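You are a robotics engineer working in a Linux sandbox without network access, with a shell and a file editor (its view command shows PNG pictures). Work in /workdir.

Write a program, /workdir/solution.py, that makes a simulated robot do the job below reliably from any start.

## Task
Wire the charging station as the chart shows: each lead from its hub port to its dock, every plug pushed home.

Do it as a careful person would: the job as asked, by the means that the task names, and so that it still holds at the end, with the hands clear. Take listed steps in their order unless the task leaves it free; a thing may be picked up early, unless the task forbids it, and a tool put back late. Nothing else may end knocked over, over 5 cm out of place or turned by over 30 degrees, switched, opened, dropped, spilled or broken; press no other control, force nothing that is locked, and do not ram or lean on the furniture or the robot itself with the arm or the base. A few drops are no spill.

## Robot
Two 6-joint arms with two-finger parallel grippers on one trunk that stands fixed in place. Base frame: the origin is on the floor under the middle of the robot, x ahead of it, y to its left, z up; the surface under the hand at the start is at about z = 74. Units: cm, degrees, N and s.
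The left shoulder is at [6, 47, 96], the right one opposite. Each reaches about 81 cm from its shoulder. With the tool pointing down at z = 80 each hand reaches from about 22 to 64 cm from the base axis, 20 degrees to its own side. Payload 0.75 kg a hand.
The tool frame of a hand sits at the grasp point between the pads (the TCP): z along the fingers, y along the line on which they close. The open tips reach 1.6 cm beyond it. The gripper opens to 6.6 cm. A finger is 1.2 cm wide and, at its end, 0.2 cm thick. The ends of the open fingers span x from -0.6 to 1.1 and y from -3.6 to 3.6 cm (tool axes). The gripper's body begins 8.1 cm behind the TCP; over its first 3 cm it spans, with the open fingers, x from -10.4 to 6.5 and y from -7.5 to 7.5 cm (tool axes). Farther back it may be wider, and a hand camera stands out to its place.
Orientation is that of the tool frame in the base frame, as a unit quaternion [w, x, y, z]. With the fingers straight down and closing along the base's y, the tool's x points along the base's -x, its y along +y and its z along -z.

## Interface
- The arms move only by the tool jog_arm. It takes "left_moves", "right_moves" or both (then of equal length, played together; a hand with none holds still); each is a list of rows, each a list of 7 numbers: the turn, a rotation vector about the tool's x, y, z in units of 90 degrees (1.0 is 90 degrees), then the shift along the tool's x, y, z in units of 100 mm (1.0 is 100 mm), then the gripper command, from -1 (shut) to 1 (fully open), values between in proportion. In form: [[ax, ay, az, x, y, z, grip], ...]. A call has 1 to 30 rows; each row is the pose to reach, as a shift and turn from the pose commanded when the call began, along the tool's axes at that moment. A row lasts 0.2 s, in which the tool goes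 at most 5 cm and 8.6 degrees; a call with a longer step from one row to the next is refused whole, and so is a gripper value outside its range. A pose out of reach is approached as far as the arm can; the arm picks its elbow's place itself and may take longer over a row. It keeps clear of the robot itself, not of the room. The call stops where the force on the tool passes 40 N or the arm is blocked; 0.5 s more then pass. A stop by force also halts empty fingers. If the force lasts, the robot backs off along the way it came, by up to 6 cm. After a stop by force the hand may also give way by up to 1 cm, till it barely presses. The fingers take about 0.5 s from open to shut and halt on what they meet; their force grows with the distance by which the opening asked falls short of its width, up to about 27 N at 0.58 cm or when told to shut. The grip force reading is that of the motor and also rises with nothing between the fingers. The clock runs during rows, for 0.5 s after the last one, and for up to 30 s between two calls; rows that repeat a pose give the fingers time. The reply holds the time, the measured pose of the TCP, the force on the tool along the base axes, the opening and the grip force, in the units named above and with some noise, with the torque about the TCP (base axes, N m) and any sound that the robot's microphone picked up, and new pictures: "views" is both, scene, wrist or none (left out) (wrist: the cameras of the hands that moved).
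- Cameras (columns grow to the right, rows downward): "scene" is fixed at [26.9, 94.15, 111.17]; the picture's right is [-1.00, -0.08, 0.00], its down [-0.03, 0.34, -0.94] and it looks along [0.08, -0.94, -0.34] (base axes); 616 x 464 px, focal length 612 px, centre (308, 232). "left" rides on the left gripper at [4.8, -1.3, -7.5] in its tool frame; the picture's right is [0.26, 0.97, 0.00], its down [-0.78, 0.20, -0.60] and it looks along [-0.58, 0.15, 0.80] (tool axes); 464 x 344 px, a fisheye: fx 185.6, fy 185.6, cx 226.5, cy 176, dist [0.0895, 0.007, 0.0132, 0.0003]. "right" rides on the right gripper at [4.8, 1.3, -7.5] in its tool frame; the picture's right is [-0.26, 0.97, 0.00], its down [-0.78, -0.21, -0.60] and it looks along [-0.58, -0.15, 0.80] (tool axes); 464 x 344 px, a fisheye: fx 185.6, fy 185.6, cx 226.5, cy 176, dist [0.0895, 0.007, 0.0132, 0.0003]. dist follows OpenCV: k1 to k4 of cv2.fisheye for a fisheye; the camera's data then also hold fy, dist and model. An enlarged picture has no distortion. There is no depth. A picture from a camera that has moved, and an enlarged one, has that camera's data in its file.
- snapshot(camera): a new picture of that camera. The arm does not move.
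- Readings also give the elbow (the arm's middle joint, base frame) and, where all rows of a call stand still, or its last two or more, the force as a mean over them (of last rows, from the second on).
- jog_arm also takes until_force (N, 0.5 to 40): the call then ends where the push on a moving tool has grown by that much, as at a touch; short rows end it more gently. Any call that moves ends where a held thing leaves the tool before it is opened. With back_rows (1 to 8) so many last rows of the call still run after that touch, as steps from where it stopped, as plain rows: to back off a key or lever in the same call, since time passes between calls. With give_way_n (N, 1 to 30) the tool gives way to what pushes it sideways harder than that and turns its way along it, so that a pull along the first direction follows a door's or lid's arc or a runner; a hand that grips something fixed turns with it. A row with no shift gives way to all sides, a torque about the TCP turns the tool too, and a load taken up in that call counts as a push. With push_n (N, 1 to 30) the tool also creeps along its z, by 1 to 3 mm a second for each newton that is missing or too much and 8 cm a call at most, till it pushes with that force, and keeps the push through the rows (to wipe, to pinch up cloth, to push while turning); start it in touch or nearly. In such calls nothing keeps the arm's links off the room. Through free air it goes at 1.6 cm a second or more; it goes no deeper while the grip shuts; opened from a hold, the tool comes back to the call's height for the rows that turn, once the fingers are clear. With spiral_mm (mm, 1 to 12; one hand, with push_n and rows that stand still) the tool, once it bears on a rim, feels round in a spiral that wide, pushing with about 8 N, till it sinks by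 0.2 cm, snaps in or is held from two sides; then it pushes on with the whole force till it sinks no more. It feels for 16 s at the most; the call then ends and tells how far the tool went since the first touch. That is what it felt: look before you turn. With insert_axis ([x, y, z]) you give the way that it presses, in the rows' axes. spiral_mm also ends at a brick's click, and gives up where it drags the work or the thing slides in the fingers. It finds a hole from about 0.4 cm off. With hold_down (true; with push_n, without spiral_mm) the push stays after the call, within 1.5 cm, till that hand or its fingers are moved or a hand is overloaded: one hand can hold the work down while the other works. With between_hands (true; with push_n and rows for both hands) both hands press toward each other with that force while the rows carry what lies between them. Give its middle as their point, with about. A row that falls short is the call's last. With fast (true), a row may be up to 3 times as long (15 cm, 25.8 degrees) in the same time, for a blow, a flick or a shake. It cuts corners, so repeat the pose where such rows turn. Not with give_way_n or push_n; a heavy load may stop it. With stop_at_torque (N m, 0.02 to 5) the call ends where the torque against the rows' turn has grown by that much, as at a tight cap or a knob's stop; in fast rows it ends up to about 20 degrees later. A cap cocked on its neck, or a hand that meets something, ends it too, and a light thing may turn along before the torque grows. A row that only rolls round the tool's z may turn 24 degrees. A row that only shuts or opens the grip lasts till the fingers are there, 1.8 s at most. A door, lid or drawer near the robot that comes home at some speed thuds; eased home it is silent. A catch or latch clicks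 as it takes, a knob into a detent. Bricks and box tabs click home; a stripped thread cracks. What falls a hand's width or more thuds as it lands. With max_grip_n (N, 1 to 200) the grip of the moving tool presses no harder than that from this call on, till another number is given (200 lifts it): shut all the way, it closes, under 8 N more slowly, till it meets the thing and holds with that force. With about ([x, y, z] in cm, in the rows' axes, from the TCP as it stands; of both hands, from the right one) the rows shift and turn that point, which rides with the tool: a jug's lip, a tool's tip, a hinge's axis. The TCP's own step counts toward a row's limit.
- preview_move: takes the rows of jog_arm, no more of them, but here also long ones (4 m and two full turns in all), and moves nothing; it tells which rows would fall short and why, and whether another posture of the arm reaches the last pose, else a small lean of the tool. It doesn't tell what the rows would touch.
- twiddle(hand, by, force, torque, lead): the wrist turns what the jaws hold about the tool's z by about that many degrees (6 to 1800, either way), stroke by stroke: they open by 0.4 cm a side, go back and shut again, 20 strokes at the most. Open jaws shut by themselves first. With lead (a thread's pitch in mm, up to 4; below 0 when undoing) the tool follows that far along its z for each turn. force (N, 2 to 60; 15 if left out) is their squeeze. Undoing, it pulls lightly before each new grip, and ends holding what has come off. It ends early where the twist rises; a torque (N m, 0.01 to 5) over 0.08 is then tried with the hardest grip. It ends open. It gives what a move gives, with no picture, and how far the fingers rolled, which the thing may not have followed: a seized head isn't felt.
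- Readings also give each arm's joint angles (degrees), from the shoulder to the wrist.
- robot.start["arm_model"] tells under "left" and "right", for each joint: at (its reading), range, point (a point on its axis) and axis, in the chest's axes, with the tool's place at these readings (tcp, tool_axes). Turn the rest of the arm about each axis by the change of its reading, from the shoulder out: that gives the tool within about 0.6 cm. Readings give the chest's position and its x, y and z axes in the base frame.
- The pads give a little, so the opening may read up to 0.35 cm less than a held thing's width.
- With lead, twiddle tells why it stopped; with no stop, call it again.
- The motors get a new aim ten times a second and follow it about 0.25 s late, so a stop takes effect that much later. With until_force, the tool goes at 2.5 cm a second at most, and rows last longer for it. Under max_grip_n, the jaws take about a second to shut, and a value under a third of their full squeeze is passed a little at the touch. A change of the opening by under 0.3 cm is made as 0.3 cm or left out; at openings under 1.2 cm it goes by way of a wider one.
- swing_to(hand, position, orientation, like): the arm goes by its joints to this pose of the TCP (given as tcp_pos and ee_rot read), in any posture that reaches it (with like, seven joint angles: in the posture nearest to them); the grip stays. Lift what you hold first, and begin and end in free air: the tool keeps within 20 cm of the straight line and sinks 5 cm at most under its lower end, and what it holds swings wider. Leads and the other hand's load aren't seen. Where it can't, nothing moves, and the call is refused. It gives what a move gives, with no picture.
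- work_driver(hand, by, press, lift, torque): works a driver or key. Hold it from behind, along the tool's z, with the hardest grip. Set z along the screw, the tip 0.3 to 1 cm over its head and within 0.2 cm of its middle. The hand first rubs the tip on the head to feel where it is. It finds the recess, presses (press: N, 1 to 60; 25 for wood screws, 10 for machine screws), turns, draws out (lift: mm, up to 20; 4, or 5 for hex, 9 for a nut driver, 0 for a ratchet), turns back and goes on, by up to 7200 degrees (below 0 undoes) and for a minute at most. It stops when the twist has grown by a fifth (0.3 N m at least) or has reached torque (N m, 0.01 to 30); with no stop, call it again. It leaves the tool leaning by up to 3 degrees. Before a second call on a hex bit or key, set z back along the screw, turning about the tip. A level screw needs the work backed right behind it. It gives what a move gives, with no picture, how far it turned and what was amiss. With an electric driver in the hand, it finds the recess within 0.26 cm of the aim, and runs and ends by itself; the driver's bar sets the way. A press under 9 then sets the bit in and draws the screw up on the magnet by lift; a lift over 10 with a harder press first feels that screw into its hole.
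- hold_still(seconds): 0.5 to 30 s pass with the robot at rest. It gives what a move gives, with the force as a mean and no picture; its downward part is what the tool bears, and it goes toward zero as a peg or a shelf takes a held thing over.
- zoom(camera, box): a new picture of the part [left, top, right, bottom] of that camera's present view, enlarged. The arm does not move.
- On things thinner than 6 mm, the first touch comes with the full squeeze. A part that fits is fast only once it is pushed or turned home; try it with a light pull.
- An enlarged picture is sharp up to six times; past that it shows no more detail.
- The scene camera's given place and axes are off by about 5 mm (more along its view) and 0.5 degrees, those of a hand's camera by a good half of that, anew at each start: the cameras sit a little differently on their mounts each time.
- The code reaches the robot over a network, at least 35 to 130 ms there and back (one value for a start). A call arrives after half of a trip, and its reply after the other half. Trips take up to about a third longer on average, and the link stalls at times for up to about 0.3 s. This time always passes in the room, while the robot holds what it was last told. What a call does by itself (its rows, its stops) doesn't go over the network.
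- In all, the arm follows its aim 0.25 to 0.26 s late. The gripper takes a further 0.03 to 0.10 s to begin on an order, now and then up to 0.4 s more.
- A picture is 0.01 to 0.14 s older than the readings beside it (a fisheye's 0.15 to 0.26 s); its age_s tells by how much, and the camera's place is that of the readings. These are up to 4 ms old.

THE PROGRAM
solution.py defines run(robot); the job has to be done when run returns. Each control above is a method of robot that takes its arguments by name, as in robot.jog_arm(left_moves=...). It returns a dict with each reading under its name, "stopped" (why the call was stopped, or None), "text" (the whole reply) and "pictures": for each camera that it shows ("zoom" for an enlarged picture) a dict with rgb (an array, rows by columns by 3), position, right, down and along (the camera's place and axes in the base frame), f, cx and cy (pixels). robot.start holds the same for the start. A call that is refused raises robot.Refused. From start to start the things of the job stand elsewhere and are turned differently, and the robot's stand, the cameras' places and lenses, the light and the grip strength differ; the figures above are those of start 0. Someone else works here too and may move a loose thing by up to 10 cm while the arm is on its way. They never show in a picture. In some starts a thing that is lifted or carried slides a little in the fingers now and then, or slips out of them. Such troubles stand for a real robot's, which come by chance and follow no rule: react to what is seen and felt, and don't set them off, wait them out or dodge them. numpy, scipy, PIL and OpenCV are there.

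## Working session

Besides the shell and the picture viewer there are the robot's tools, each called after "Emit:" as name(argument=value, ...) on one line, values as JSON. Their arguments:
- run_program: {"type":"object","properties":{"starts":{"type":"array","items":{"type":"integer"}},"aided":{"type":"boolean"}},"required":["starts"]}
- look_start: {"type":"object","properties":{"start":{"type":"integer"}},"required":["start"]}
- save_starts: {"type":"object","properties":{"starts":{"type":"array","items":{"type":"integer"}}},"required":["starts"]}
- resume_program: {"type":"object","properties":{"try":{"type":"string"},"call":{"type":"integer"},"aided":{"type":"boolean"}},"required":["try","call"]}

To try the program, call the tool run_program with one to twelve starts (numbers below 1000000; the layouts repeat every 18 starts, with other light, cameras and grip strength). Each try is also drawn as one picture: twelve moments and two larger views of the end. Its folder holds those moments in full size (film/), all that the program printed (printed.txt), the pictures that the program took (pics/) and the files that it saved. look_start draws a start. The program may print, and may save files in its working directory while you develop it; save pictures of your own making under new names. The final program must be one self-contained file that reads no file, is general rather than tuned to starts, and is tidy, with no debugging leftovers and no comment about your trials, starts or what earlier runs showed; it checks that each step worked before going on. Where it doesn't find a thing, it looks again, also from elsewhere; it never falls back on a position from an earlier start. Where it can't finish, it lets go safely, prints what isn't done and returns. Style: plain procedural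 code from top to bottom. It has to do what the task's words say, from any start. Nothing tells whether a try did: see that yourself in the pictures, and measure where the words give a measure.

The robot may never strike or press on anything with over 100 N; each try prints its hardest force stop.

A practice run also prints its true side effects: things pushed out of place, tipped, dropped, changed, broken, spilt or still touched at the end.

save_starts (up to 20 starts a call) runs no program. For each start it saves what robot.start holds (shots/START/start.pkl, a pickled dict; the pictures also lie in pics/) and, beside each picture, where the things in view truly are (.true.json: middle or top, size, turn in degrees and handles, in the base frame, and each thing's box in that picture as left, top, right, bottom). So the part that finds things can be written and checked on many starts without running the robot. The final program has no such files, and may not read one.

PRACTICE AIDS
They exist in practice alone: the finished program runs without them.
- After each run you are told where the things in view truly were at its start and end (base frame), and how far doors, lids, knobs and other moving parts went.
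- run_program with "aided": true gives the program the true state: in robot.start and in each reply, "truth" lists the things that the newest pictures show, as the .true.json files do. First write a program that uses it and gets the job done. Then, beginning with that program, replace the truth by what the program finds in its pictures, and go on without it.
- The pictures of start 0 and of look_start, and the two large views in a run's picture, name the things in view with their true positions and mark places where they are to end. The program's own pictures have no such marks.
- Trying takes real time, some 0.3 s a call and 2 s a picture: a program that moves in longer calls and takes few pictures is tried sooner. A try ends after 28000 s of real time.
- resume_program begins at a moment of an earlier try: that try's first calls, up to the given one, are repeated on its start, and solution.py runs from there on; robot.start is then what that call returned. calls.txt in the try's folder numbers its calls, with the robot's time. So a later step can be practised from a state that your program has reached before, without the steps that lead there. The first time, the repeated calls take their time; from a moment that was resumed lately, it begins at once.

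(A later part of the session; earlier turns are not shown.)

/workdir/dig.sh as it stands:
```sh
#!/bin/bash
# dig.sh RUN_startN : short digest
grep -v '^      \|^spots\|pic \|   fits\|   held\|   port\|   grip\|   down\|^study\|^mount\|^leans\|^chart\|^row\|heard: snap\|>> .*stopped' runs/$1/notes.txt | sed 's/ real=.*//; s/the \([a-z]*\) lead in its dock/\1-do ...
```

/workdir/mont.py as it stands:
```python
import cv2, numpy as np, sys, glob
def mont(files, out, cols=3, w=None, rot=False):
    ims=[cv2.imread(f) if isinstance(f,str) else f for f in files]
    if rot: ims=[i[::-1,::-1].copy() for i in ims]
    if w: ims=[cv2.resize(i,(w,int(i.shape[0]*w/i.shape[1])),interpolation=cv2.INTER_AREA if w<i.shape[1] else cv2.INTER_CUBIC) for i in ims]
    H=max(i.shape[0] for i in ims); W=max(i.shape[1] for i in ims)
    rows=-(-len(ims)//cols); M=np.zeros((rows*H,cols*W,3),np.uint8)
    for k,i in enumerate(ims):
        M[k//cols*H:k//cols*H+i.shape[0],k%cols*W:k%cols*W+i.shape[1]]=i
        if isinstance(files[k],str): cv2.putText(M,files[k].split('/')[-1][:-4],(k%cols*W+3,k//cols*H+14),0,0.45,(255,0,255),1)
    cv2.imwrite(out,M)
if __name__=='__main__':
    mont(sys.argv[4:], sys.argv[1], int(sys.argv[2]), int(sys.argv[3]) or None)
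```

```bash
cd /workdir && grep -n "^study\|^leans" runs/030_start12/notes.txt runs/030_start16/notes.txt runs/030_start10/notes.txt runs/030_start3/notes.txt | cut -c1-150; ls runs/030_start12 | head -20; cat mm.py w1.py off.py
```

```text
runs/030_start12/notes.txt:3:study left wide [54.59  5.32 76.32] [ 0.5 -0.1  0.9] 0.97 11.2
runs/030_start12/notes.txt:4:study right wide [55.28 -2.04 76.94] [ 1.1 -4.6  1.1] 0.47 0.4
runs/030_start12/notes.txt:5:study right wide [55.11  1.88 77.2 ] [-4.7  1.   0.6] 0.41 0.0
runs/030_start12/notes.txt:6:study left barrel [54.55 24.79 76.27] [0.2 0.1 0.6] 0.98 9.8
runs/030_start12/notes.txt:7:study left slim [54.41 39.55 76.29] [0.1 0.4 0.2] 0.84 11.4
runs/030_start12/notes.txt:8:study right barrel [ 54.8  -13.12  76.95] [-0.2 -3.9  2.1] 0.99 4.7
runs/030_start12/notes.txt:9:study right slim [ 54.28 -29.11  76.78] [-1.5  1.5 -0.3] 0.6 12.0
runs/030_start12/notes.txt:10:study right slim [ 54.3  -29.21  76.71] [-1.3  0.6  0.1] 0.87 13.0
runs/030_start12/notes.txt:11:leans left [[0.9, 0.1, 0.6], [0.5, -0.1, 0.5], [0.6, -0.6, 0.7]]
runs/030_start12/notes.txt:12:leans right [[0.8, 3.9, 2.0], [-0.4, 3.3, 2.5]]
runs/030_start16/notes.txt:3:study left wide [54.34  4.94 76.27] [ 0.3  0.2 -2.2] 0.98 9.8
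runs/030_start16/notes.txt:4:study right wide [54.55  0.66 76.43] [ 2.3 -0.2  1. ] 0.49 0.0
runs/030_start16/notes.txt:5:study right wide [54.43  0.64 76.53] [-0.  -0.  -1.3] 0.48 0.0
runs/030_start16/notes.txt:6:study left barrel [54.47 24.63 76.4 ] [-0.1 -0.2 -2.1] 0.86 10.4
runs/030_start16/notes.txt:7:study left slim [54.52 39.59 76.46] [ 0.2 -0.4  0.1] 0.93 12.0
runs/030_start16/notes.txt:8:study right barrel [ 54.69 -14.52  76.34] [ 0.1 -0.5 -1.4] 0.99 4.3
runs/030_start16/notes.txt:9:study right slim [ 54.49 -29.45  76.37] [0.4 0.4 0.3] 0.8 12.3
runs/030_start16/notes.txt:10:leans left [[-0.8, -0.2, -2.1], [-1.1, 0.2, -1.8], [-0.9, 0.6, -1.8]]
runs/030_start16/notes.txt:11:leans right [[-0.6, 0.5, -1.3], [-0.2, 0.1, -1.2]]
runs/030_start10/notes.txt:3:study left wide [54.92  5.03 76.53] [ 1.4 -2.1  0.7] 0.94 10.8
runs/030_start10/notes.txt:4:study right wide [54.39 -2.49 76.39] [3.9 1.2 4.5] 0.44 1.0
runs/030_start10/notes.txt:5:study right wide [54.3   0.96 76.45] [1.1 0.9 0.7] 0.51 0.0
runs/030_start10/notes.txt:6:study left barrel [54.81 24.54 76.37] [ 1.4 -1.4 -0.1] 0.99 10.4
runs/030_start10/notes.txt:7:study left slim [54.31 39.42 76.26] [0.4 0.9 0.3] 0.83 11.6
runs/030_start10/notes.txt:8:study right barrel [ 54.52 -14.77  76.22] [ 0.4  0.4 -0.5] 0.97 4.8
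runs/030_start10/notes.txt:9:study right slim [ 54.37 -29.64  76.43] [0.6 1.2 0.3] 0.79 13.5
runs/030_start10/notes.txt:10:leans left [[1.6, 2.1, -0.0], [1.3, 1.4, -0.7], [1.7, 0.5, -0.5]]
runs/030_start10/notes.txt:11:leans right [[0.1, -0.4, -0.7], [0.7, -1.6, -0.6]]
runs/030_start3/notes.txt:3:study left wide [54.64 -6.   76.42] [ 4.8 -0.1 -6.3] 0.66 2.4
runs/030_start3/notes.txt:4:study left wide [53.72 -6.48 77.02] [ 4.3 -4.3 -7.5] 0.92 15.7
runs/030_start3/notes.txt:5:study right wide [54.13 -5.87 75.89] [ 1.1  2.2 -1.4] 0.98 11.0
runs/030_start3/notes.txt:6:study left barrel [54.78 13.36 77.01] [ 3.6 -3.8 -8.5] 0.83 11.7
runs/030_start3/notes.txt:7:study left slim [54.31 29.25 76.51] [2.7 0.5 0.5] 0.96 12.5
runs/030_start3/notes.txt:8:study right barrel [ 54.14 -25.11  76.01] [ 1.6  1.7 -2. ] 0.98 4.3
runs/030_start3/notes.txt:9:study right slim [ 54.51 -39.74  76.31] [ 1.2 -0.7  0.4] 0.85 12.1
runs/030_start3/notes.txt:10:leans left [[-2.3, 4.2, -8.4], [-1.0, 3.9, -9.1], [1.7, 3.1, -9.4]]
runs/030_start3/notes.txt:11:leans right [[0.3, -2.3, -1.7], [0.6, -1.7, -2.5], [1.9, -1.1, -2.5]]
calls.txt
d002_hub.jpg
d003_study.jpg
d004_study.jpg
d005_study.jpg
d006_walk.jpg
d007_study.jpg
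d008_walk.jpg
d009_study.jpg
d010_walk.jpg
d011_walk.jpg
d012_study.jpg
d013_walk.jpg
d014_study.jpg
d015_study.jpg
d016_chart.jpg
d017_leads.jpg
d018_leads.jpg
d019_leads.jpg
d020_leads.jpg
import sys,glob,cv2,numpy as np
from mont import mont
a=sys.argv; run=a[1]; cols=int(a[2]); w=int(a[3]); ims=[]
for n in a[4:]:
    for f in sorted(glob.glob(f'runs/{run}/d{int(n):03d}_*.jpg')):
        r=cv2.imread(f); im=np.zeros((464,464,3),np.uint8); im[:r.shape[0],:r.shape[1]]=r
        cv2.putText(im,f.split('start')[1][:-4],(4,456),0,.6,(255,0,255),2); ims.append(im)
mont(ims,'v/a.png',cols,w)
from dev import *
def H(side):
    s = 1 if side=='left' else -1
    return SimpleNamespace(side=side, sign=s, shoulder=np.array([6,47*s,96.]), lean=np.eye(3))
L,R_=H('left'),H('right')
def parts(hand,p,R):
    q = joints_for(hand, p, R)
    return np.round([70 - q[1], (q[2] - 20) / 2, (120 - abs(q[3])) / 3,(q[4] - 10) / 2, (122 - q[4]) / 2, (170 - abs(q[5])) / 2],0)
if __name__=='__main__':
  for hand,port,kind,pl,h in ((R_,(54.5,-1),'wide',(45.4,1.4),44),(R_,(49.5,-9.5),'barrel',(37.3,5.7),-28),(R_,(54.5,-14.5),'barrel',(41.6,-1.7),-65),(L,(54.5,3),'wide',(42.5,-3.8),30),(L,(54.5,-1),'wide',(45.4,1.4),44),(R_,(54.5,-1),'wide',(50,9),57)):
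    print(hand.side,port,pl,h)
    for pitch in range(5,55,10):
        g=grip_for(kind,pitch)
        a=tool_for(np.r_[port,76.4],np.eye(3),g); b=tool_for(np.r_[pl,74.5],turn('z',h),g)
        print('  ',pitch,'port',round(room_at(hand,np.r_[port,76.4],np.eye(3),g),1),parts(hand,*a),'pick',round(room_at(hand,np.r_[pl,74.5],turn('z',h),g),1),parts(hand,*b))
from dev import *
import pickle, glob, json, time, re
from mont import mont
class Fake:
    def __init__(s, start): s.start = start
def L(s): return pickle.load(open(glob.glob(f'runs/0[01][09]_start{s}/log.pkl')[0],'rb'))
def hand_for(s, side):
    r = Fake(pickle.load(open(f'shots/{s % 18}/start.pkl','rb'))); return new_hand(r, side)
def use(hand, reply, reading=None):
    hand.robot.zoom = lambda **k: reply; take_reading(hand, reading or reply)
    return develop(hand, reply['pictures'].get('zoom') or reply['pictures'][hand.side])
import dev as _dev
from functools import lru_cache
@lru_cache(None)
def LOG(run): return pickle.load(open(f'runs/{run}/log.pkl','rb')), [f for f in sorted(glob.glob(f'runs/{run}/pics/*.json'), key=lambda f:int(f.split('/')[-1].split('_')[0])) if not f.split('/')[-1].startswith('000')]
def P(run, n):
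    log, files = LOG(run); st = log['pics'][n]; f = files[n]
    hand = hand_for(int(run.split('start')[1]), st['side'])
    for k in ('pos','read','gap','lean','mount'): setattr(hand, k, st[k])
    shot = {k: (np.array(v) if isinstance(v, list) and k != 'dist' else v) for k, v in json.load(open(f)).items()}
    shot['rgb'] = cv2.imread(f[:-4] + 'png')[..., ::-1].copy()
    pic = develop(hand, shot); pic.n = n; pic.extra = st
    return hand, pic
def tags(run, tag): return [int(f.split('/')[-1][1:4]) for f in sorted(glob.glob(f'runs/{run}/d*_{tag}.jpg'))]
def bgr(pic, text=None):
    r = getattr(pic, 'drawn', pic.raw[..., ::-1].astype(np.uint8)); im = np.zeros((464,464,3),np.uint8); im[:r.shape[0],:r.shape[1]] = r
    cv2.putText(im, text or str(pic.n), (4,456), 0, .6, (255,0,255), 2); return im
```

```bash
cd /workdir && for s in 2 3 7; do echo == $s; ./dig.sh 030_start$s | cut -c1-330; done
```

```text
== 2
JOB orange-dock 0 t=68.0|aside yellow wide right 5 [ 41. -20.5 74.4] 11| put [ 37.4 -44.7 74.5]
orange-dock 1 t=103.4|route right 20 slim [ 39.4 -14. 74.3] -1 True| R snap 0.59
green-dock 0 t=139.8|aside red barrel left 5 [41.2 42.3 74.5] 31| put [40.4 47.8 74.5]
green-dock 1 t=169.5|aside red wide left 5 [49. 29.3 74.4] 30|SETBACK stopped in row 2 (left hand): the force on the tool passed its limit at 53 N (the readings are from after the stop)
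green-dock 2 t=183.6|aside red wide left 5 [49. 29.3 74.4] 30|SETBACK stopped in row 3 (left hand): the force on the tool passed its limit at 42 N (the readings are from after the stop)
green-dock 3 t=196.9|aside red wide left 5 [49. 29.2 74.4] 30|SETBACK stopped in row 3 (left hand): the force on the tool passed its limit at 53 N (the readings are from after the stop)
green-dock 4 t=210.8|aside red wide left 5 [49. 29.2 74.4] 30|SETBACK stopped in row 4 (left hand): the force on the tool passed its limit at 47 N (the readings are from after the stop)
green-dock 5 t=224.4|aside red wide left 5 [49. 29.3 74.4] 30|SETBACK stopped in row 3 (left hand): the force on the tool passed its limit at 52 N (the readings are from after the stop)
green-dock 6 t=238.6|aside red wide left 5 [49. 29.3 74.4] 30|SETBACK stopped in row 3 (left hand): the force on the tool passed its limit at 54 N (the readings are from after the stop)
green-dock 7 t=252.8|aside red wide left 5 [49. 29.3 74.4] 30|SETBACK stopped in row 2 (left hand): the force on the tool passed its limit at 54 N (the readings are from after the stop)
green-dock 8 t=266.5|aside red wide left 5 [49. 29.3 74.4] 30|SETBACK stopped in row 3 (left hand): the force on the tool passed its limit at 52 N (the readings are from after the stop)
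green-dock 9 t=280.7|aside red wide left 5 [49. 29.3 74.4] 30|SETBACK stopped in row 2 (left hand): the force on the tool passed its limit at 50 N (the readings are from after the stop)
orange-hub 0 t=294.3|route right 25 wide [39.5 2.1 74.7] 51 True| R snap 0.82
green-hub 0 t=334.1|aside red wide left 5 [48.9 29.3 74.4] 30|SETBACK stopped in row 3 (left hand): the force on the tool passed its limit at 49 N (the readings are from after the stop)
green-hub 1 t=347.7|aside red wide left 5 [49. 29.3 74.4] 30|SETBACK stopped in row 4 (left hand): the force on the tool passed its limit at 40 N (the readings are from after the stop)
green-hub 2 t=358.2|aside red wide left 5 [49. 29.3 74.4] 30|SETBACK stopped in row 3 (left hand): the force on the tool passed its limit at 48 N (the readings are from after the stop)
green-hub 3 t=371.8|aside red wide left 5 [49. 29.3 74.4] 30|SETBACK stopped in row 4 (left hand): the force on the tool passed its limit at 48 N (the readings are from after the stop)
green-hub 4 t=384.5|aside red wide left 5 [48.9 29.3 74.4] 30|SETBACK stopped in row 3 (left hand): the force on the tool passed its limit at 46 N (the readings are from after the stop)
green-hub 5 t=398.2|aside red wide left 5 [49. 29.3 74.4] 30|SETBACK stopped in row 4 (left hand): the force on the tool passed its limit at 47 N (the readings are from after the stop)
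green-hub 6 t=411.1|aside red wide left 5 [49. 29.3 74.4] 30|SETBACK stopped in row 3 (left hand): the force on the tool passed its limit at 43 N (the readings are from after the stop)
green-hub 7 t=423.6|aside red wide left 5 [49. 29.3 74.4] 30|SETBACK stopped in row 2 (left hand): the force on the tool passed its limit at 51 N (the readings are from after the stop)
green-hub 8 t=436.3|aside red wide left 5 [49. 29.3 74.4] 30|SETBACK stopped in row 3 (left hand): the force on the tool passed its limit at 44 N (the readings are from after the stop)
green-hub 9 t=449.1|aside red wide left 5 [49. 29.3 74.4] 30|SETBACK stopped in row 3 (left hand): the force on the tool passed its limit at 51 N (the readings are from after the stop)
yellow-hub 0 t=463.2|route right 5 wide [ 37.5 -44. 74.7] -8 False| put [40.4 -4.7 74.5]
yellow-hub 1 t=499.7|route right 25 wide [40.7 -4.1 74.5] 26 False| put [37.4 5.3 74.5]
yellow-hub 2 t=540.3|route left 30 wide [37.3 5.3 74.4] 14 True| R snap 0.63
yellow-dock 0 t=578.8|route right 25 barrel [ 37.4 -27. 74.1] -50 False| >> 597.2 ['heard: pop']| put [40.4 -4.7 74.5]| insp orange wide 0.1| insp yellow wide 0.13
orange-dock 2 t=634.9
orange-dock 3 t=645.8|route right 20 slim [50.3 -6.2 74.4] 13 True| R snap 0.65
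yellow-dock 1 t=709.9|route right 25 barrel [41.7 -4.5 74.4] 12 False| >> 738.5 ['heard: pop']| put [37.4 7.8 74.5]| insp orange wide 0.13| insp yellow wide 0.13
orange-dock 4 t=766.9
orange-dock 5 t=778.6|route right 20 slim [37.3 -1.7 74.6] 47 True| R snap 0.57
yellow-dock 2 t=819.8|route left 15 barrel [36. 5.2 74.4] 89 True| R snap 1.14
red-hub 0 t=863.1|route left 30 wide [48.7 28.7 74.5] 29 True| R snap 0.9
red-dock 0 t=900.6|route left 25 barrel [39.5 42.6 74.4] 68 False| put [43.4 -4.7 74.5]
red-dock 1 t=938.8|route right 15 barrel [40.9 -5.6 74.1] -72 True| R snap 1.08| insp orange slim 0.14| insp red barrel 0.07| insp orange wide 0.14| insp yellow wide 0.13| insp red wide 0.08| insp yellow barrel 0.15|END ['green-dock', 'green-hub'] t=1005.1|
== 3
JOB orange-dock 0 t=83.2|aside yellow barrel right 15 [ 45.5 -40.1 74.4] 29| put [ 45.4 -47.5 74.5]
orange-dock 1 t=115.3|aside yellow wide right 5 [ 38. -27.3 74.4] 29| put [ 42.4 -55. 74.5]
orange-dock 2 t=145.7|route right 20 slim [ 42.2 -23.4 74.1] -10 True| R snap 0.71
green-dock 0 t=183.5|aside red barrel left 5 [42. 24.2 74.5] -10| put [42.4 37.5 74.5]
green-dock 1 t=214.1|aside red wide left 5 [39.5 8.8 74.1] -31| put [48.4 37.5 74.5]
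green-dock 2 t=246.7|route left 25 slim [47.3 10.9 74.8] 7 True| R miss -0.27| R miss -0.29| R miss -0.22| R miss -0.16| R miss -0.15| R miss -0.11| R miss -0.11| R miss -0.11|SETBACK the plug did not find its port
green-dock 3 t=383.6
green-dock 4 t=392.2|route left 25 slim [51.1 28.7 74.7] 16 True| R miss -0.31| R miss -0.3| R miss -0.3| R miss -0.29| R miss -0.28| R miss -0.31| R miss -0.25| R miss -0.28|SETBACK the plug did not find its port
green-dock 5 t=525.8
green-dock 6 t=534.4|route left 25 slim [51.2 28.9 74.8] 16 True| R miss -0.32| R miss -0.32| R miss -0.22| R miss -0.19| R miss -0.16| R miss -0.18| R miss -0.19| R miss -0.14|SETBACK the plug did not find its port
green-dock 7 t=670.9
green-dock 8 t=679.9|route left 25 slim [51.1 28.4 74.8] 13 True| R miss -0.26| R miss -0.21| R miss -0.23| R miss -0.24| R miss -0.22| R miss -0.21| R miss -0.19| R miss -0.2|SETBACK the plug did not find its port
green-dock 9 t=818.0
orange-hub 0 t=826.9|route right 25 wide [44.6 -6.9 74.6] 55 True| R snap 0.78
green-hub 0 t=867.2|route left 30 wide [48.6 -3.1 74. ] -52 True| R miss -0.04| R snap 0.78
red-hub 0 t=921.5|route left 25 wide [48.4 37.1 74.9] 30 False| put [42.4 5. 74.5]
red-hub 1 t=953.7|route left 25 wide [42.7 4.5 74.7] -17 False| put [42.4 -5. 74.5]
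red-hub 2 t=984.1|route right 30 wide [42.8 -5.8 74.2] -32 True| R snap 0.75
red-dock 0 t=1027.7|route left 25 barrel [41.3 30.5 74.8] 72 False| put [42.4 5. 74.5]
red-dock 1 t=1062.4|route right 45 barrel [43.5 5.5 74.1] 1 True| R stuck 0.76
red-dock 2 t=1118.6
red-dock 3 t=1126.9|route right 25 barrel [ 52.4 -25.9 74.4] -4 True| R snap 1.01
yellow-hub 0 t=1164.2|route right 10 wide [ 42.5 -55.4 74.3] -13 True| R snap 0.85
yellow-dock 0 t=1210.9|route right 25 barrel [ 42.6 -42.3 74.1] -70 False| put [42.4 2.5 74.5]
yellow-dock 1 t=1246.9|route left 30 barrel [42. 1.8 75.7] 23 True|SETBACK more than the plug is in the fingers
yellow-dock 2 t=1269.4|route left 30 barrel [42.3 0.9 75.7] 22 True| R snap 0.97| insp orange slim 0.08| insp red barrel 0.07| insp orange wide 0.09| insp yellow wide 0.09| insp red wide 0.1| insp green wide 0.03| insp yellow barrel 0.13|END ['green-dock'] t=1339.2|
== 7
JOB orange-dock 0 t=74.0|aside yellow barrel right 5 [ 47.2 -43. 74.5] 19| put [ 43.5 -47. 74.5]
orange-dock 1 t=106.4|aside yellow wide right 5 [ 42.5 -29. 74.3] 19| put [ 37.5 -54.5 74.5]
orange-dock 2 t=137.1|route right 15 slim [ 41.2 -22.4 74.3] -28 True| R snap 0.59
green-dock 0 t=176.7|aside red wide left 5 [36.3 21.3 74.3] -18| put [37.5 43. 74.5]
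green-dock 1 t=206.4|route left 20 slim [46. 12.9 74.3] -10 True| R snap 0.65
orange-hub 0 t=267.1|route right 25 wide [48.1 -8.2 74.2] 40 True| R snap 0.86
green-hub 0 t=307.1|route left 25 wide [43.2 -2.2 74.3] -43 True| R snap 0.84
yellow-hub 0 t=346.8|route right 5 wide [ 37.5 -54.4 74.8] -9 True| R snap 0.91
yellow-dock 0 t=390.9|route right 25 barrel [ 40.7 -43.6 74.4] -67 False| put [40.5 0.5 74.5]
yellow-dock 1 t=425.4|route left 30 barrel [40.1 1.1 74.6] 19 True| R snap 0.89
red-hub 0 t=463.6|route left -5 wide [37.3 44. 74.2] 16 False| put [43.5 3. 74.5]
red-hub 1 t=497.3|route left 25 wide [43.4 1.9 74.4] -24 False| put [37.5 -7. 74.5]
red-hub 2 t=527.1|route right 30 wide [38.2 -7.6 74.2] -13 True| R snap 0.71
red-dock 0 t=564.7|route left 25 barrel [37.7 26. 74.5] 53 False|SETBACK stopped in row 2 (left hand): the force on the tool passed its limit at 136 N (the readings are from after the stop)
red-dock 1 t=585.6|route left 25 barrel [38.1 26.8 74.5] 59 False| put [37.5 5.5 74.5]
red-dock 2 t=619.8|route right 30 barrel [37.8 5.4 74.7] 1 True| R snap 1.06| insp orange slim 0.08| insp red barrel 0.14| insp orange wide -0.07| insp yellow wide 0.5| insp red wide -0.03| insp green wide -0.05| insp yellow barrel 0.1| insp green slim 0.07
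yellow-hub 1 t=692.2| insp yellow wide -0.08| AGAIN yellow wide set()| insp orange slim 0.08| insp red barrel 0.14| insp orange wide -0.01| insp yellow wide 0.05| insp red wide 0.28| insp green wide -0.04| insp yellow barrel 0.1| insp green slim 0.08|END [] t=757.3|
```

```bash
cd /workdir && python3 mm.py 030_start12 3 440 3 4 5 && cp v/a.png v/b.png && grep -n "yellow-dock\|yellow lead in its dock\|grip\|held\|pop\|pic " runs/030_start2/notes.txt | sed -n '/yellow lead in its dock 0/,$p' | head -40
```

```text
443:JOB the yellow lead in its dock 0 t=578.8 real=1153 cpu=99
445:   [pic 138 plug]
448:   [pic 139 near]
449:   grip (1.7, 0.8, 0.8) 0.46
454:   >> 597.2 ['heard: pop']
459:   [pic 140 inspect]
461:   [pic 141 inspect]
463:   [pic 141 inspect]
465:   [pic 142 inspect]
467:   [pic 142 inspect]
473:   [pic 145 inspect]
480:   [pic 148 plug]
487:   [pic 152 plug]
490:   [pic 153 near]
491:   grip (1.7, 0.8, 0.8) -0.03
496:   held [-1.25 -0.03  1.92] [-0.3 20.6 -0. ] 6.1 0.8 1.17 32.8 1
497:   held [-1.28 -0.01  1.98] [-0.1 20.3  0. ] 6.5 1.0 1.17 33.2 1
498:   [pic 155 port]
500:   held [-1.3  -0.01  1.95] [-0.2 20.2  0. ] 6.3 1.0 1.17 32.8 1
501:   [pic 156 port]
519:JOB the yellow lead in its dock 1 t=709.9 real=1424 cpu=120
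521:   [pic 159 plug]
523:   [pic 160 plug]
526:   [pic 161 near]
527:   grip (1.1, 0.25, 0.8) 0.19
532:   held [-0.81 -0.    1.79] [-0.9 25.5 -0.3] 5.4 0.73 1.05 33.2 1
533:   >> 738.5 ['heard: pop']
538:   [pic 163 inspect]
540:   [pic 164 inspect]
542:   [pic 164 inspect]
544:   [pic 165 inspect]
546:   [pic 165 inspect]
552:   [pic 168 inspect]
559:   [pic 171 plug]
562:   [pic 172 near]
563:   grip (1.7, 0.8, 0.8) -0.03
568:   held [-1.29 -0.03  1.85] [-0.  18.7 -0. ] 6.4 0.61 1.17 33.4 4
569:   held [-1.3  -0.01  1.9 ] [ 0.2 18.1  0. ] 6.5 1.0 1.17 32.8 1
570:   [pic 174 port]
572:   held [-1.31 -0.    1.89] [ 0. 18.  0.] 6.5 1.0 1.17 33.2 1
```

View /workdir/v/b.png

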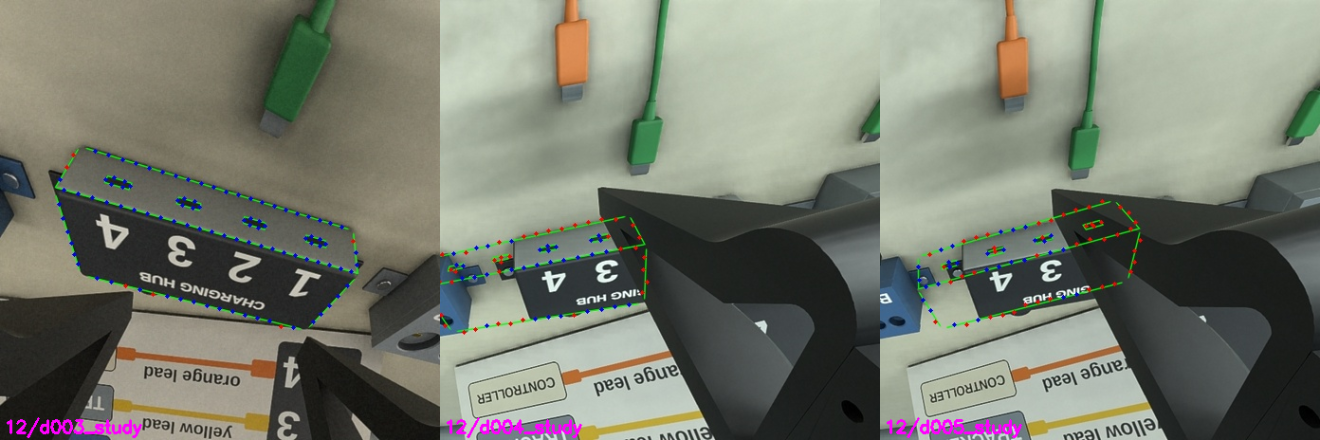

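```bash
cd /workdir && python3 mm.py 030_start2 3 440 136 137 138 139 157 158 159 160 161 && sed -n '443,456p;519,535p' runs/030_start2/notes.txt | cut -c1-220
```

```text
JOB the yellow lead in its dock 0 t=578.8 real=1153 cpu=99
   fits 0.81 [('barrel', 7.3, 0.98), ('wide', 3.3, 0.45)] (array([ 37.37, -26.97,  74.06]), array([-50.,   0.,  -1.]))
   [pic 138 plug]
route right 25 barrel [ 37.4 -27.   74.1] -50 False
   fits 0.8 [('barrel', 6.5, 1.0), ('wide', 3.1, 0.45)] (array([ 37.6 , -26.95,  74.15]), array([-51.,   1.,  -2.]))
   [pic 139 near]
   grip (1.7, 0.8, 0.8) 0.46
      low 0.8 [ 0.03 -0.04  0.8 ] [-1.5 -2.   1. ]
      low 0.4 [ 0.1  -0.01  0.48] [-1.  -0.3  0.7]
      low 0 [0.1  0.09 0.28] [-3.  -1.7  9.3]
   down [0.08 0.1  0.29] [-1.3 -0.4  3.1]
   >> 597.2 ['heard: pop']
      low 0.8 [0.51 1.26 4.79] [-0.9 -0.3  1.4]
      low 0.4 [0.46 1.38 4.89] [-3.8 -8.6  1.6]
JOB the yellow lead in its dock 1 t=709.9 real=1424 cpu=120
   fits 0.79 [('barrel', 10.6, 1.0), ('wide', 4.2, 0.39)] (array([41.6 , -4.95, 74.63]), array([13., -0., -1.]))
   [pic 159 plug]
   fits 0.82 [('barrel', 10.0, 1.0), ('wide', 2.2, 0.22)] (array([41.7 , -4.55, 74.44]), array([12., -0., -1.]))
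   [pic 160 plug]
route right 25 barrel [41.7 -4.5 74.4] 12 False
   fits 0.82 [('barrel', 7.5, 1.0), ('wide', 4.1, 0.58)] (array([41.74, -4.62, 74.53]), array([12., -0.,  1.]))
   [pic 161 near]
   grip (1.1, 0.25, 0.8) 0.19
      low 0.8 [0.18 0.34 1.  ] [ 0.3 -1.2  1.9]
      low 0.4 [0.1  0.06 0.44] [-0.2 -0.4  1.1]
      low 0 [ 0.02 -0.    0.11] [-2.  -4.4  7.1]
   down [ 0.02 -0.    0.11] [-2.  -4.4  7.1]
   held [-0.81 -0.    1.79] [-0.9 25.5 -0.3] 5.4 0.73 1.05 33.2 1
   >> 738.5 ['heard: pop']
      low 0.8 [-0.67  0.42  0.65] [1.1 1.8 0.3]
      low 0.4 [0.12 0.14 0.69] [-2.2 -6.   0.3]
```

View /workdir/v/a.png

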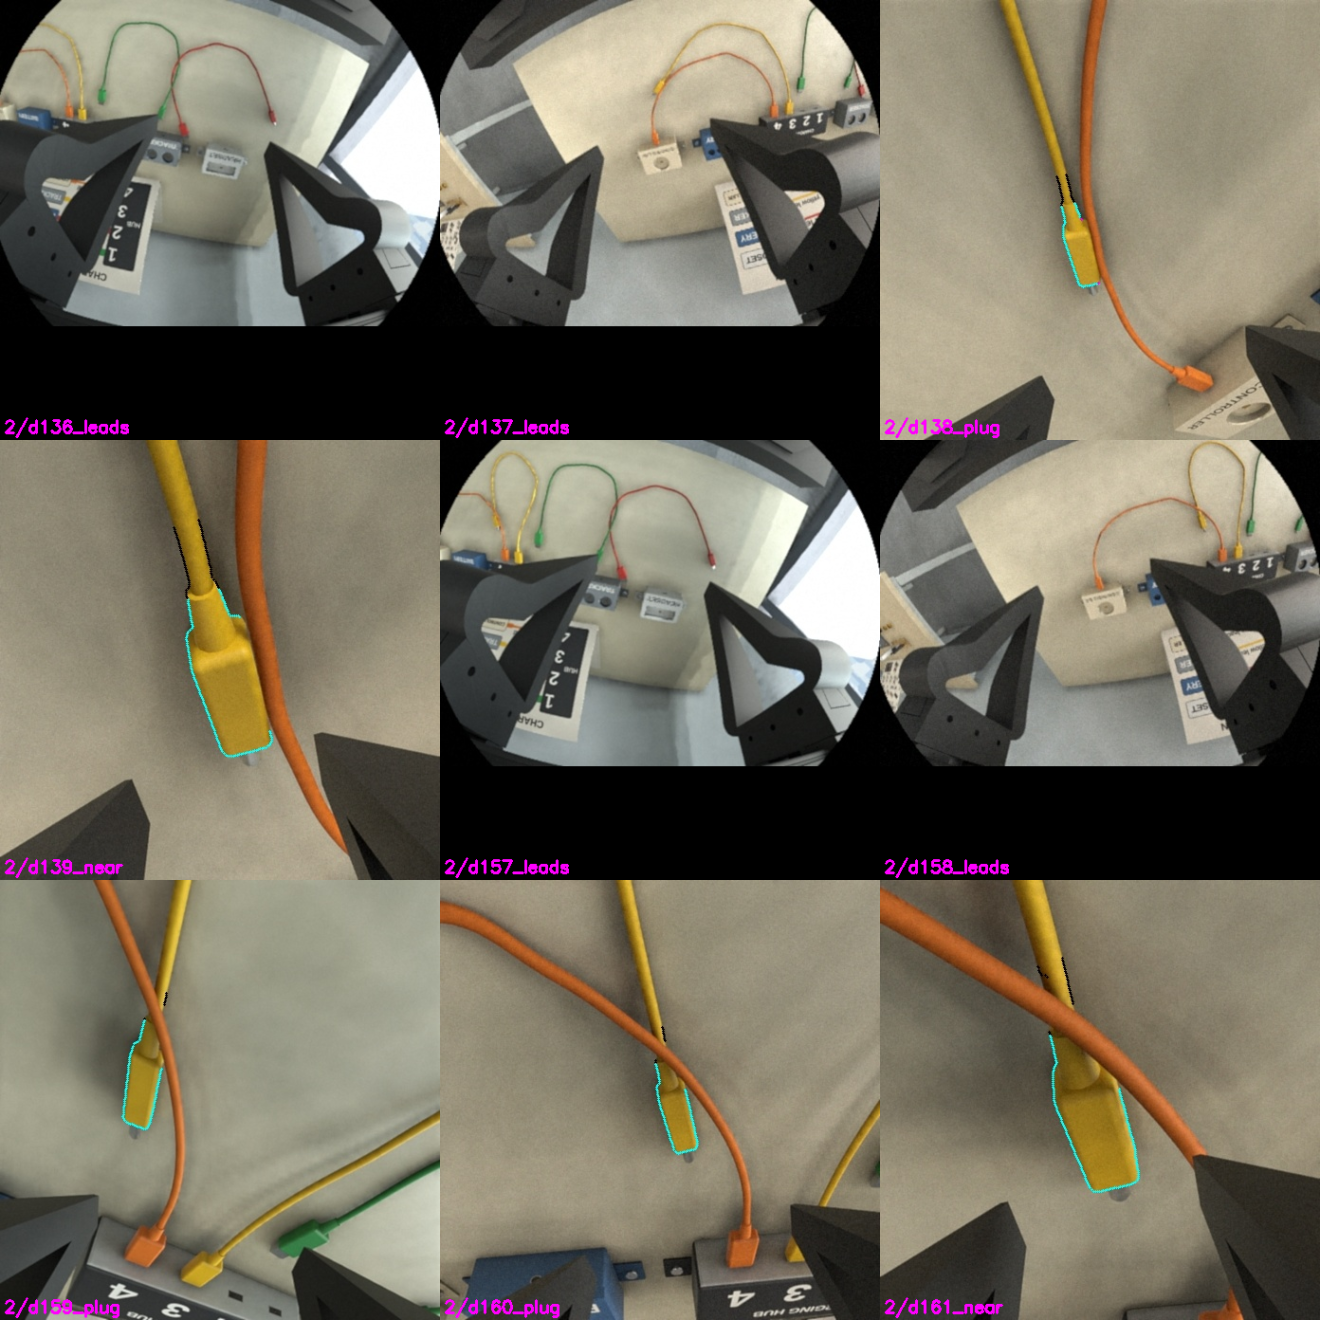

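```bash
cd /workdir && python3 - <<'E'
import glob,re
for f in sorted(glob.glob('runs/030_*/notes.txt')+glob.glob('runs/027_*/notes.txt')):
    L=open(f).read().split('\n'); job=''
    for i,l in enumerate(L):
        if l.startswith('JOB'): job=l[4:40]
        if l.startswith(('route','aside')): r=l[:60]
        m=re.match(r'   grip \((.*)\) (.*)',l)
        if m and float(m[2])>0.02:
            after=[x for x in L[i+1:i+14] if 'pop' in x or 'SETBACK' in x]
            print(f[5:16],L[i-1].strip(),m[1],m[2],r,[a[:50] for a in after[:1]])
E
```

```text
027_start17 [pic 92 near] 1.1, 0.25, 0.8 0.22 route left 30 wide [37.3  2.8 74.5] 35 True []
027_start17 [pic 103 near] 1.1, 0.25, 0.8 0.03 route right 25 barrel [ 42.9 -31.8  74.8] -55 False []
027_start17 [pic 108 near] 1.1, 0.25, 0.25 0.28 route left 30 barrel [37.5 -0.4 74.7] 6 True []
027_start4/ [pic 83 near] 2.3, 0.8, 0.25 0.09 route right 5 wide [ 37.4 -44.1  74.8] -11 False []
027_start4/ [pic 88 near] 1.1, 0.25, 0.8 0.15 route right 25 wide [40.9 -3.9 74.6] 26 False []
027_start4/ [pic 100 near] 1.4, 0.8, 0.8 0.48 route right 25 barrel [ 36.6 -26.3  74. ] -50 False ['SETBACK the plug is not in the fingers']
027_start4/ [pic 104 near] 1.1, 0.25, 0.8 0.32 route right 25 barrel [ 38.  -28.1  75. ] -59 False []
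027_start4/ [pic 109 near] 1.1, 0.25, 0.8 0.07 route left 30 barrel [42.1 -2.8 75.1] 7 True []
027_start4/ [pic 123 near] 2.3, 0.25, 0.8 0.03 route left 25 barrel [43.6 39.8 74.6] 43 False []
027_start8/ [pic 68 near] 1.1, 0.8, 0.25 0.34 route left 25 barrel [45.4 41.5 74.5] 52 False ["   >> 343.1 ['heard: pop']"]
027_start8/ [pic 90 near] 2.3, 0.25, 0.8 0.21 route left 30 wide [38.   1.2 74.4] 28 True []
027_start9/ [pic 25 near] 2.3, 0.25, 0.8 0.07 aside yellow wide right 5 [ 38.3 -18.3  74.3] 34 []
027_start9/ [pic 69 near] 2.3, 0.25, 0.8 0.04 route left 5 wide [37.9 54.9 74.6] 10 True []
027_start9/ [pic 91 near] 2.3, 0.25, 0.25 0.14 route right 30 barrel [38.1 -1.7 74.9] -21 True []
027_start9/ [pic 98 near] 2.3, 0.8, 0.25 0.11 route right 5 wide [ 37.6 -44.1  74.7] -7 False []
030_start0/ [pic 70 near] 2.3, 0.25, 0.25 0.2 route right 30 barrel [38.7 -3.4 75.5] -20 True []
030_start0/ [pic 82 near] 2.3, 0.8, 0.25 0.06 route left 30 wide [36.2  2.7 74.3] 35 True []
030_start1/ [pic 75 near] 2.3, 0.25, 0.8 0.26 route right 25 wide [40.2 -3.4 74.9] 29 False []
030_start1/ [pic 92 near] 1.7, 0.8, 0.25 0.03 route left 30 barrel [38.1 -3.5 74.3] -1 True []
030_start12 [pic 137 near] 1.1, 0.8, 0.8 0.23 route left 25 barrel [44.6 38.4 74.4] 50 False ["   >> 824.4 ['heard: pop']"]
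030_start13 [pic 94 near] 2.3, 0.8, 0.25 0.11 route left 5 wide [35.7 -3.4 75.6] 37 True []
030_start14 [pic 95 near] 2.3, 0.25, 0.25 0.13 route left 30 barrel [36.4  5.7 74.9] 15 True []
030_start2/ [pic 121 near] 2.3, 0.8, 0.25 0.04 route right 5 wide [ 37.5 -44.   74.7] -8 False []
030_start2/ [pic 127 near] 1.1, 0.25, 0.8 0.4 route right 25 wide [40.7 -4.1 74.5] 26 False []
030_start2/ [pic 139 near] 1.7, 0.8, 0.8 0.46 route right 25 barrel [ 37.4 -27.   74.1] -50 False ["   >> 597.2 ['heard: pop']"]
030_start2/ [pic 161 near] 1.1, 0.25, 0.8 0.19 route right 25 barrel [41.7 -4.5 74.4] 12 False ["   >> 738.5 ['heard: pop']"]
030_start3/ [pic 46 near] 1.1, 0.25, 0.8 0.03 aside red wide left 5 [39.5  8.8 74.1] -31 []
030_start3/ [pic 186 near] 1.4, 0.25, 0.25 0.24 route left 30 barrel [42.   1.8 75.7] 23 True ['SETBACK more than the plug is in the fingers']
030_start3/ [pic 190 near] 2.0, 0.25, 0.25 0.3 route left 30 barrel [42.3  0.9 75.7] 22 True []
030_start6/ [pic 44 near] 1.1, 0.25, 0.8 0.07 route right 30 wide [39.9 10.5 74.5] 77 True []
030_start6/ [pic 75 near] 2.3, 0.8, 0.25 0.03 route left 30 barrel [37.4 -4.5 74.7] -1 True []
030_start7/ [pic 68 near] 2.3, 0.8, 0.25 0.11 route right 5 wide [ 37.5 -54.4  74.8] -9 True []
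030_start7/ [pic 92 near] 2.0, 0.8, 0.25 0.37 route left 25 wide [43.4  1.9 74.4] -24 False []
030_start7/ [pic 104 near] 1.7, 0.8, 0.8 0.41 route left 25 barrel [37.7 26.  74.5] 53 False ['SETBACK stopped in row 2 (left hand): the force on']
030_start7/ [pic 108 near] 2.0, 0.8, 0.8 0.39 route left 25 barrel [38.1 26.8 74.5] 59 False []
030_start7/ [pic 113 near] 2.3, 0.25, 0.8 0.1 route right 30 barrel [37.8  5.4 74.7] 1 True []
```

```bash
cd /workdir && python3 - <<'E'
import glob,cv2,numpy as np
from mont import mont
ims=[]
for run,n,c in (('027_start17',92,.22),('027_start17',108,.28),('030_start0',70,.2),('030_start1',75,.26),('030_start2',127,.4),('030_start7',92,.37),('030_start3',186,.24),('030_start12',137,.23),('027_start8',68,.34),('027_start4',100,.48),('030_start7',104,.41),('027_start8',90,.21),('027_start9',91,.14),('030_start14',95,.13),('030_start7',68,.11),('027_start4',88,.15)):
    f=glob.glob(f'runs/{run}/d{n:03d}_*.jpg')[0]; im=cv2.imread(f); cv2.putText(im,f'{run} {n} {c}',(4,456),0,.8,(255,0,255),2); ims.append(im)
mont(ims,'v/a.png',4,340)
E
```

```text
(no output)
```

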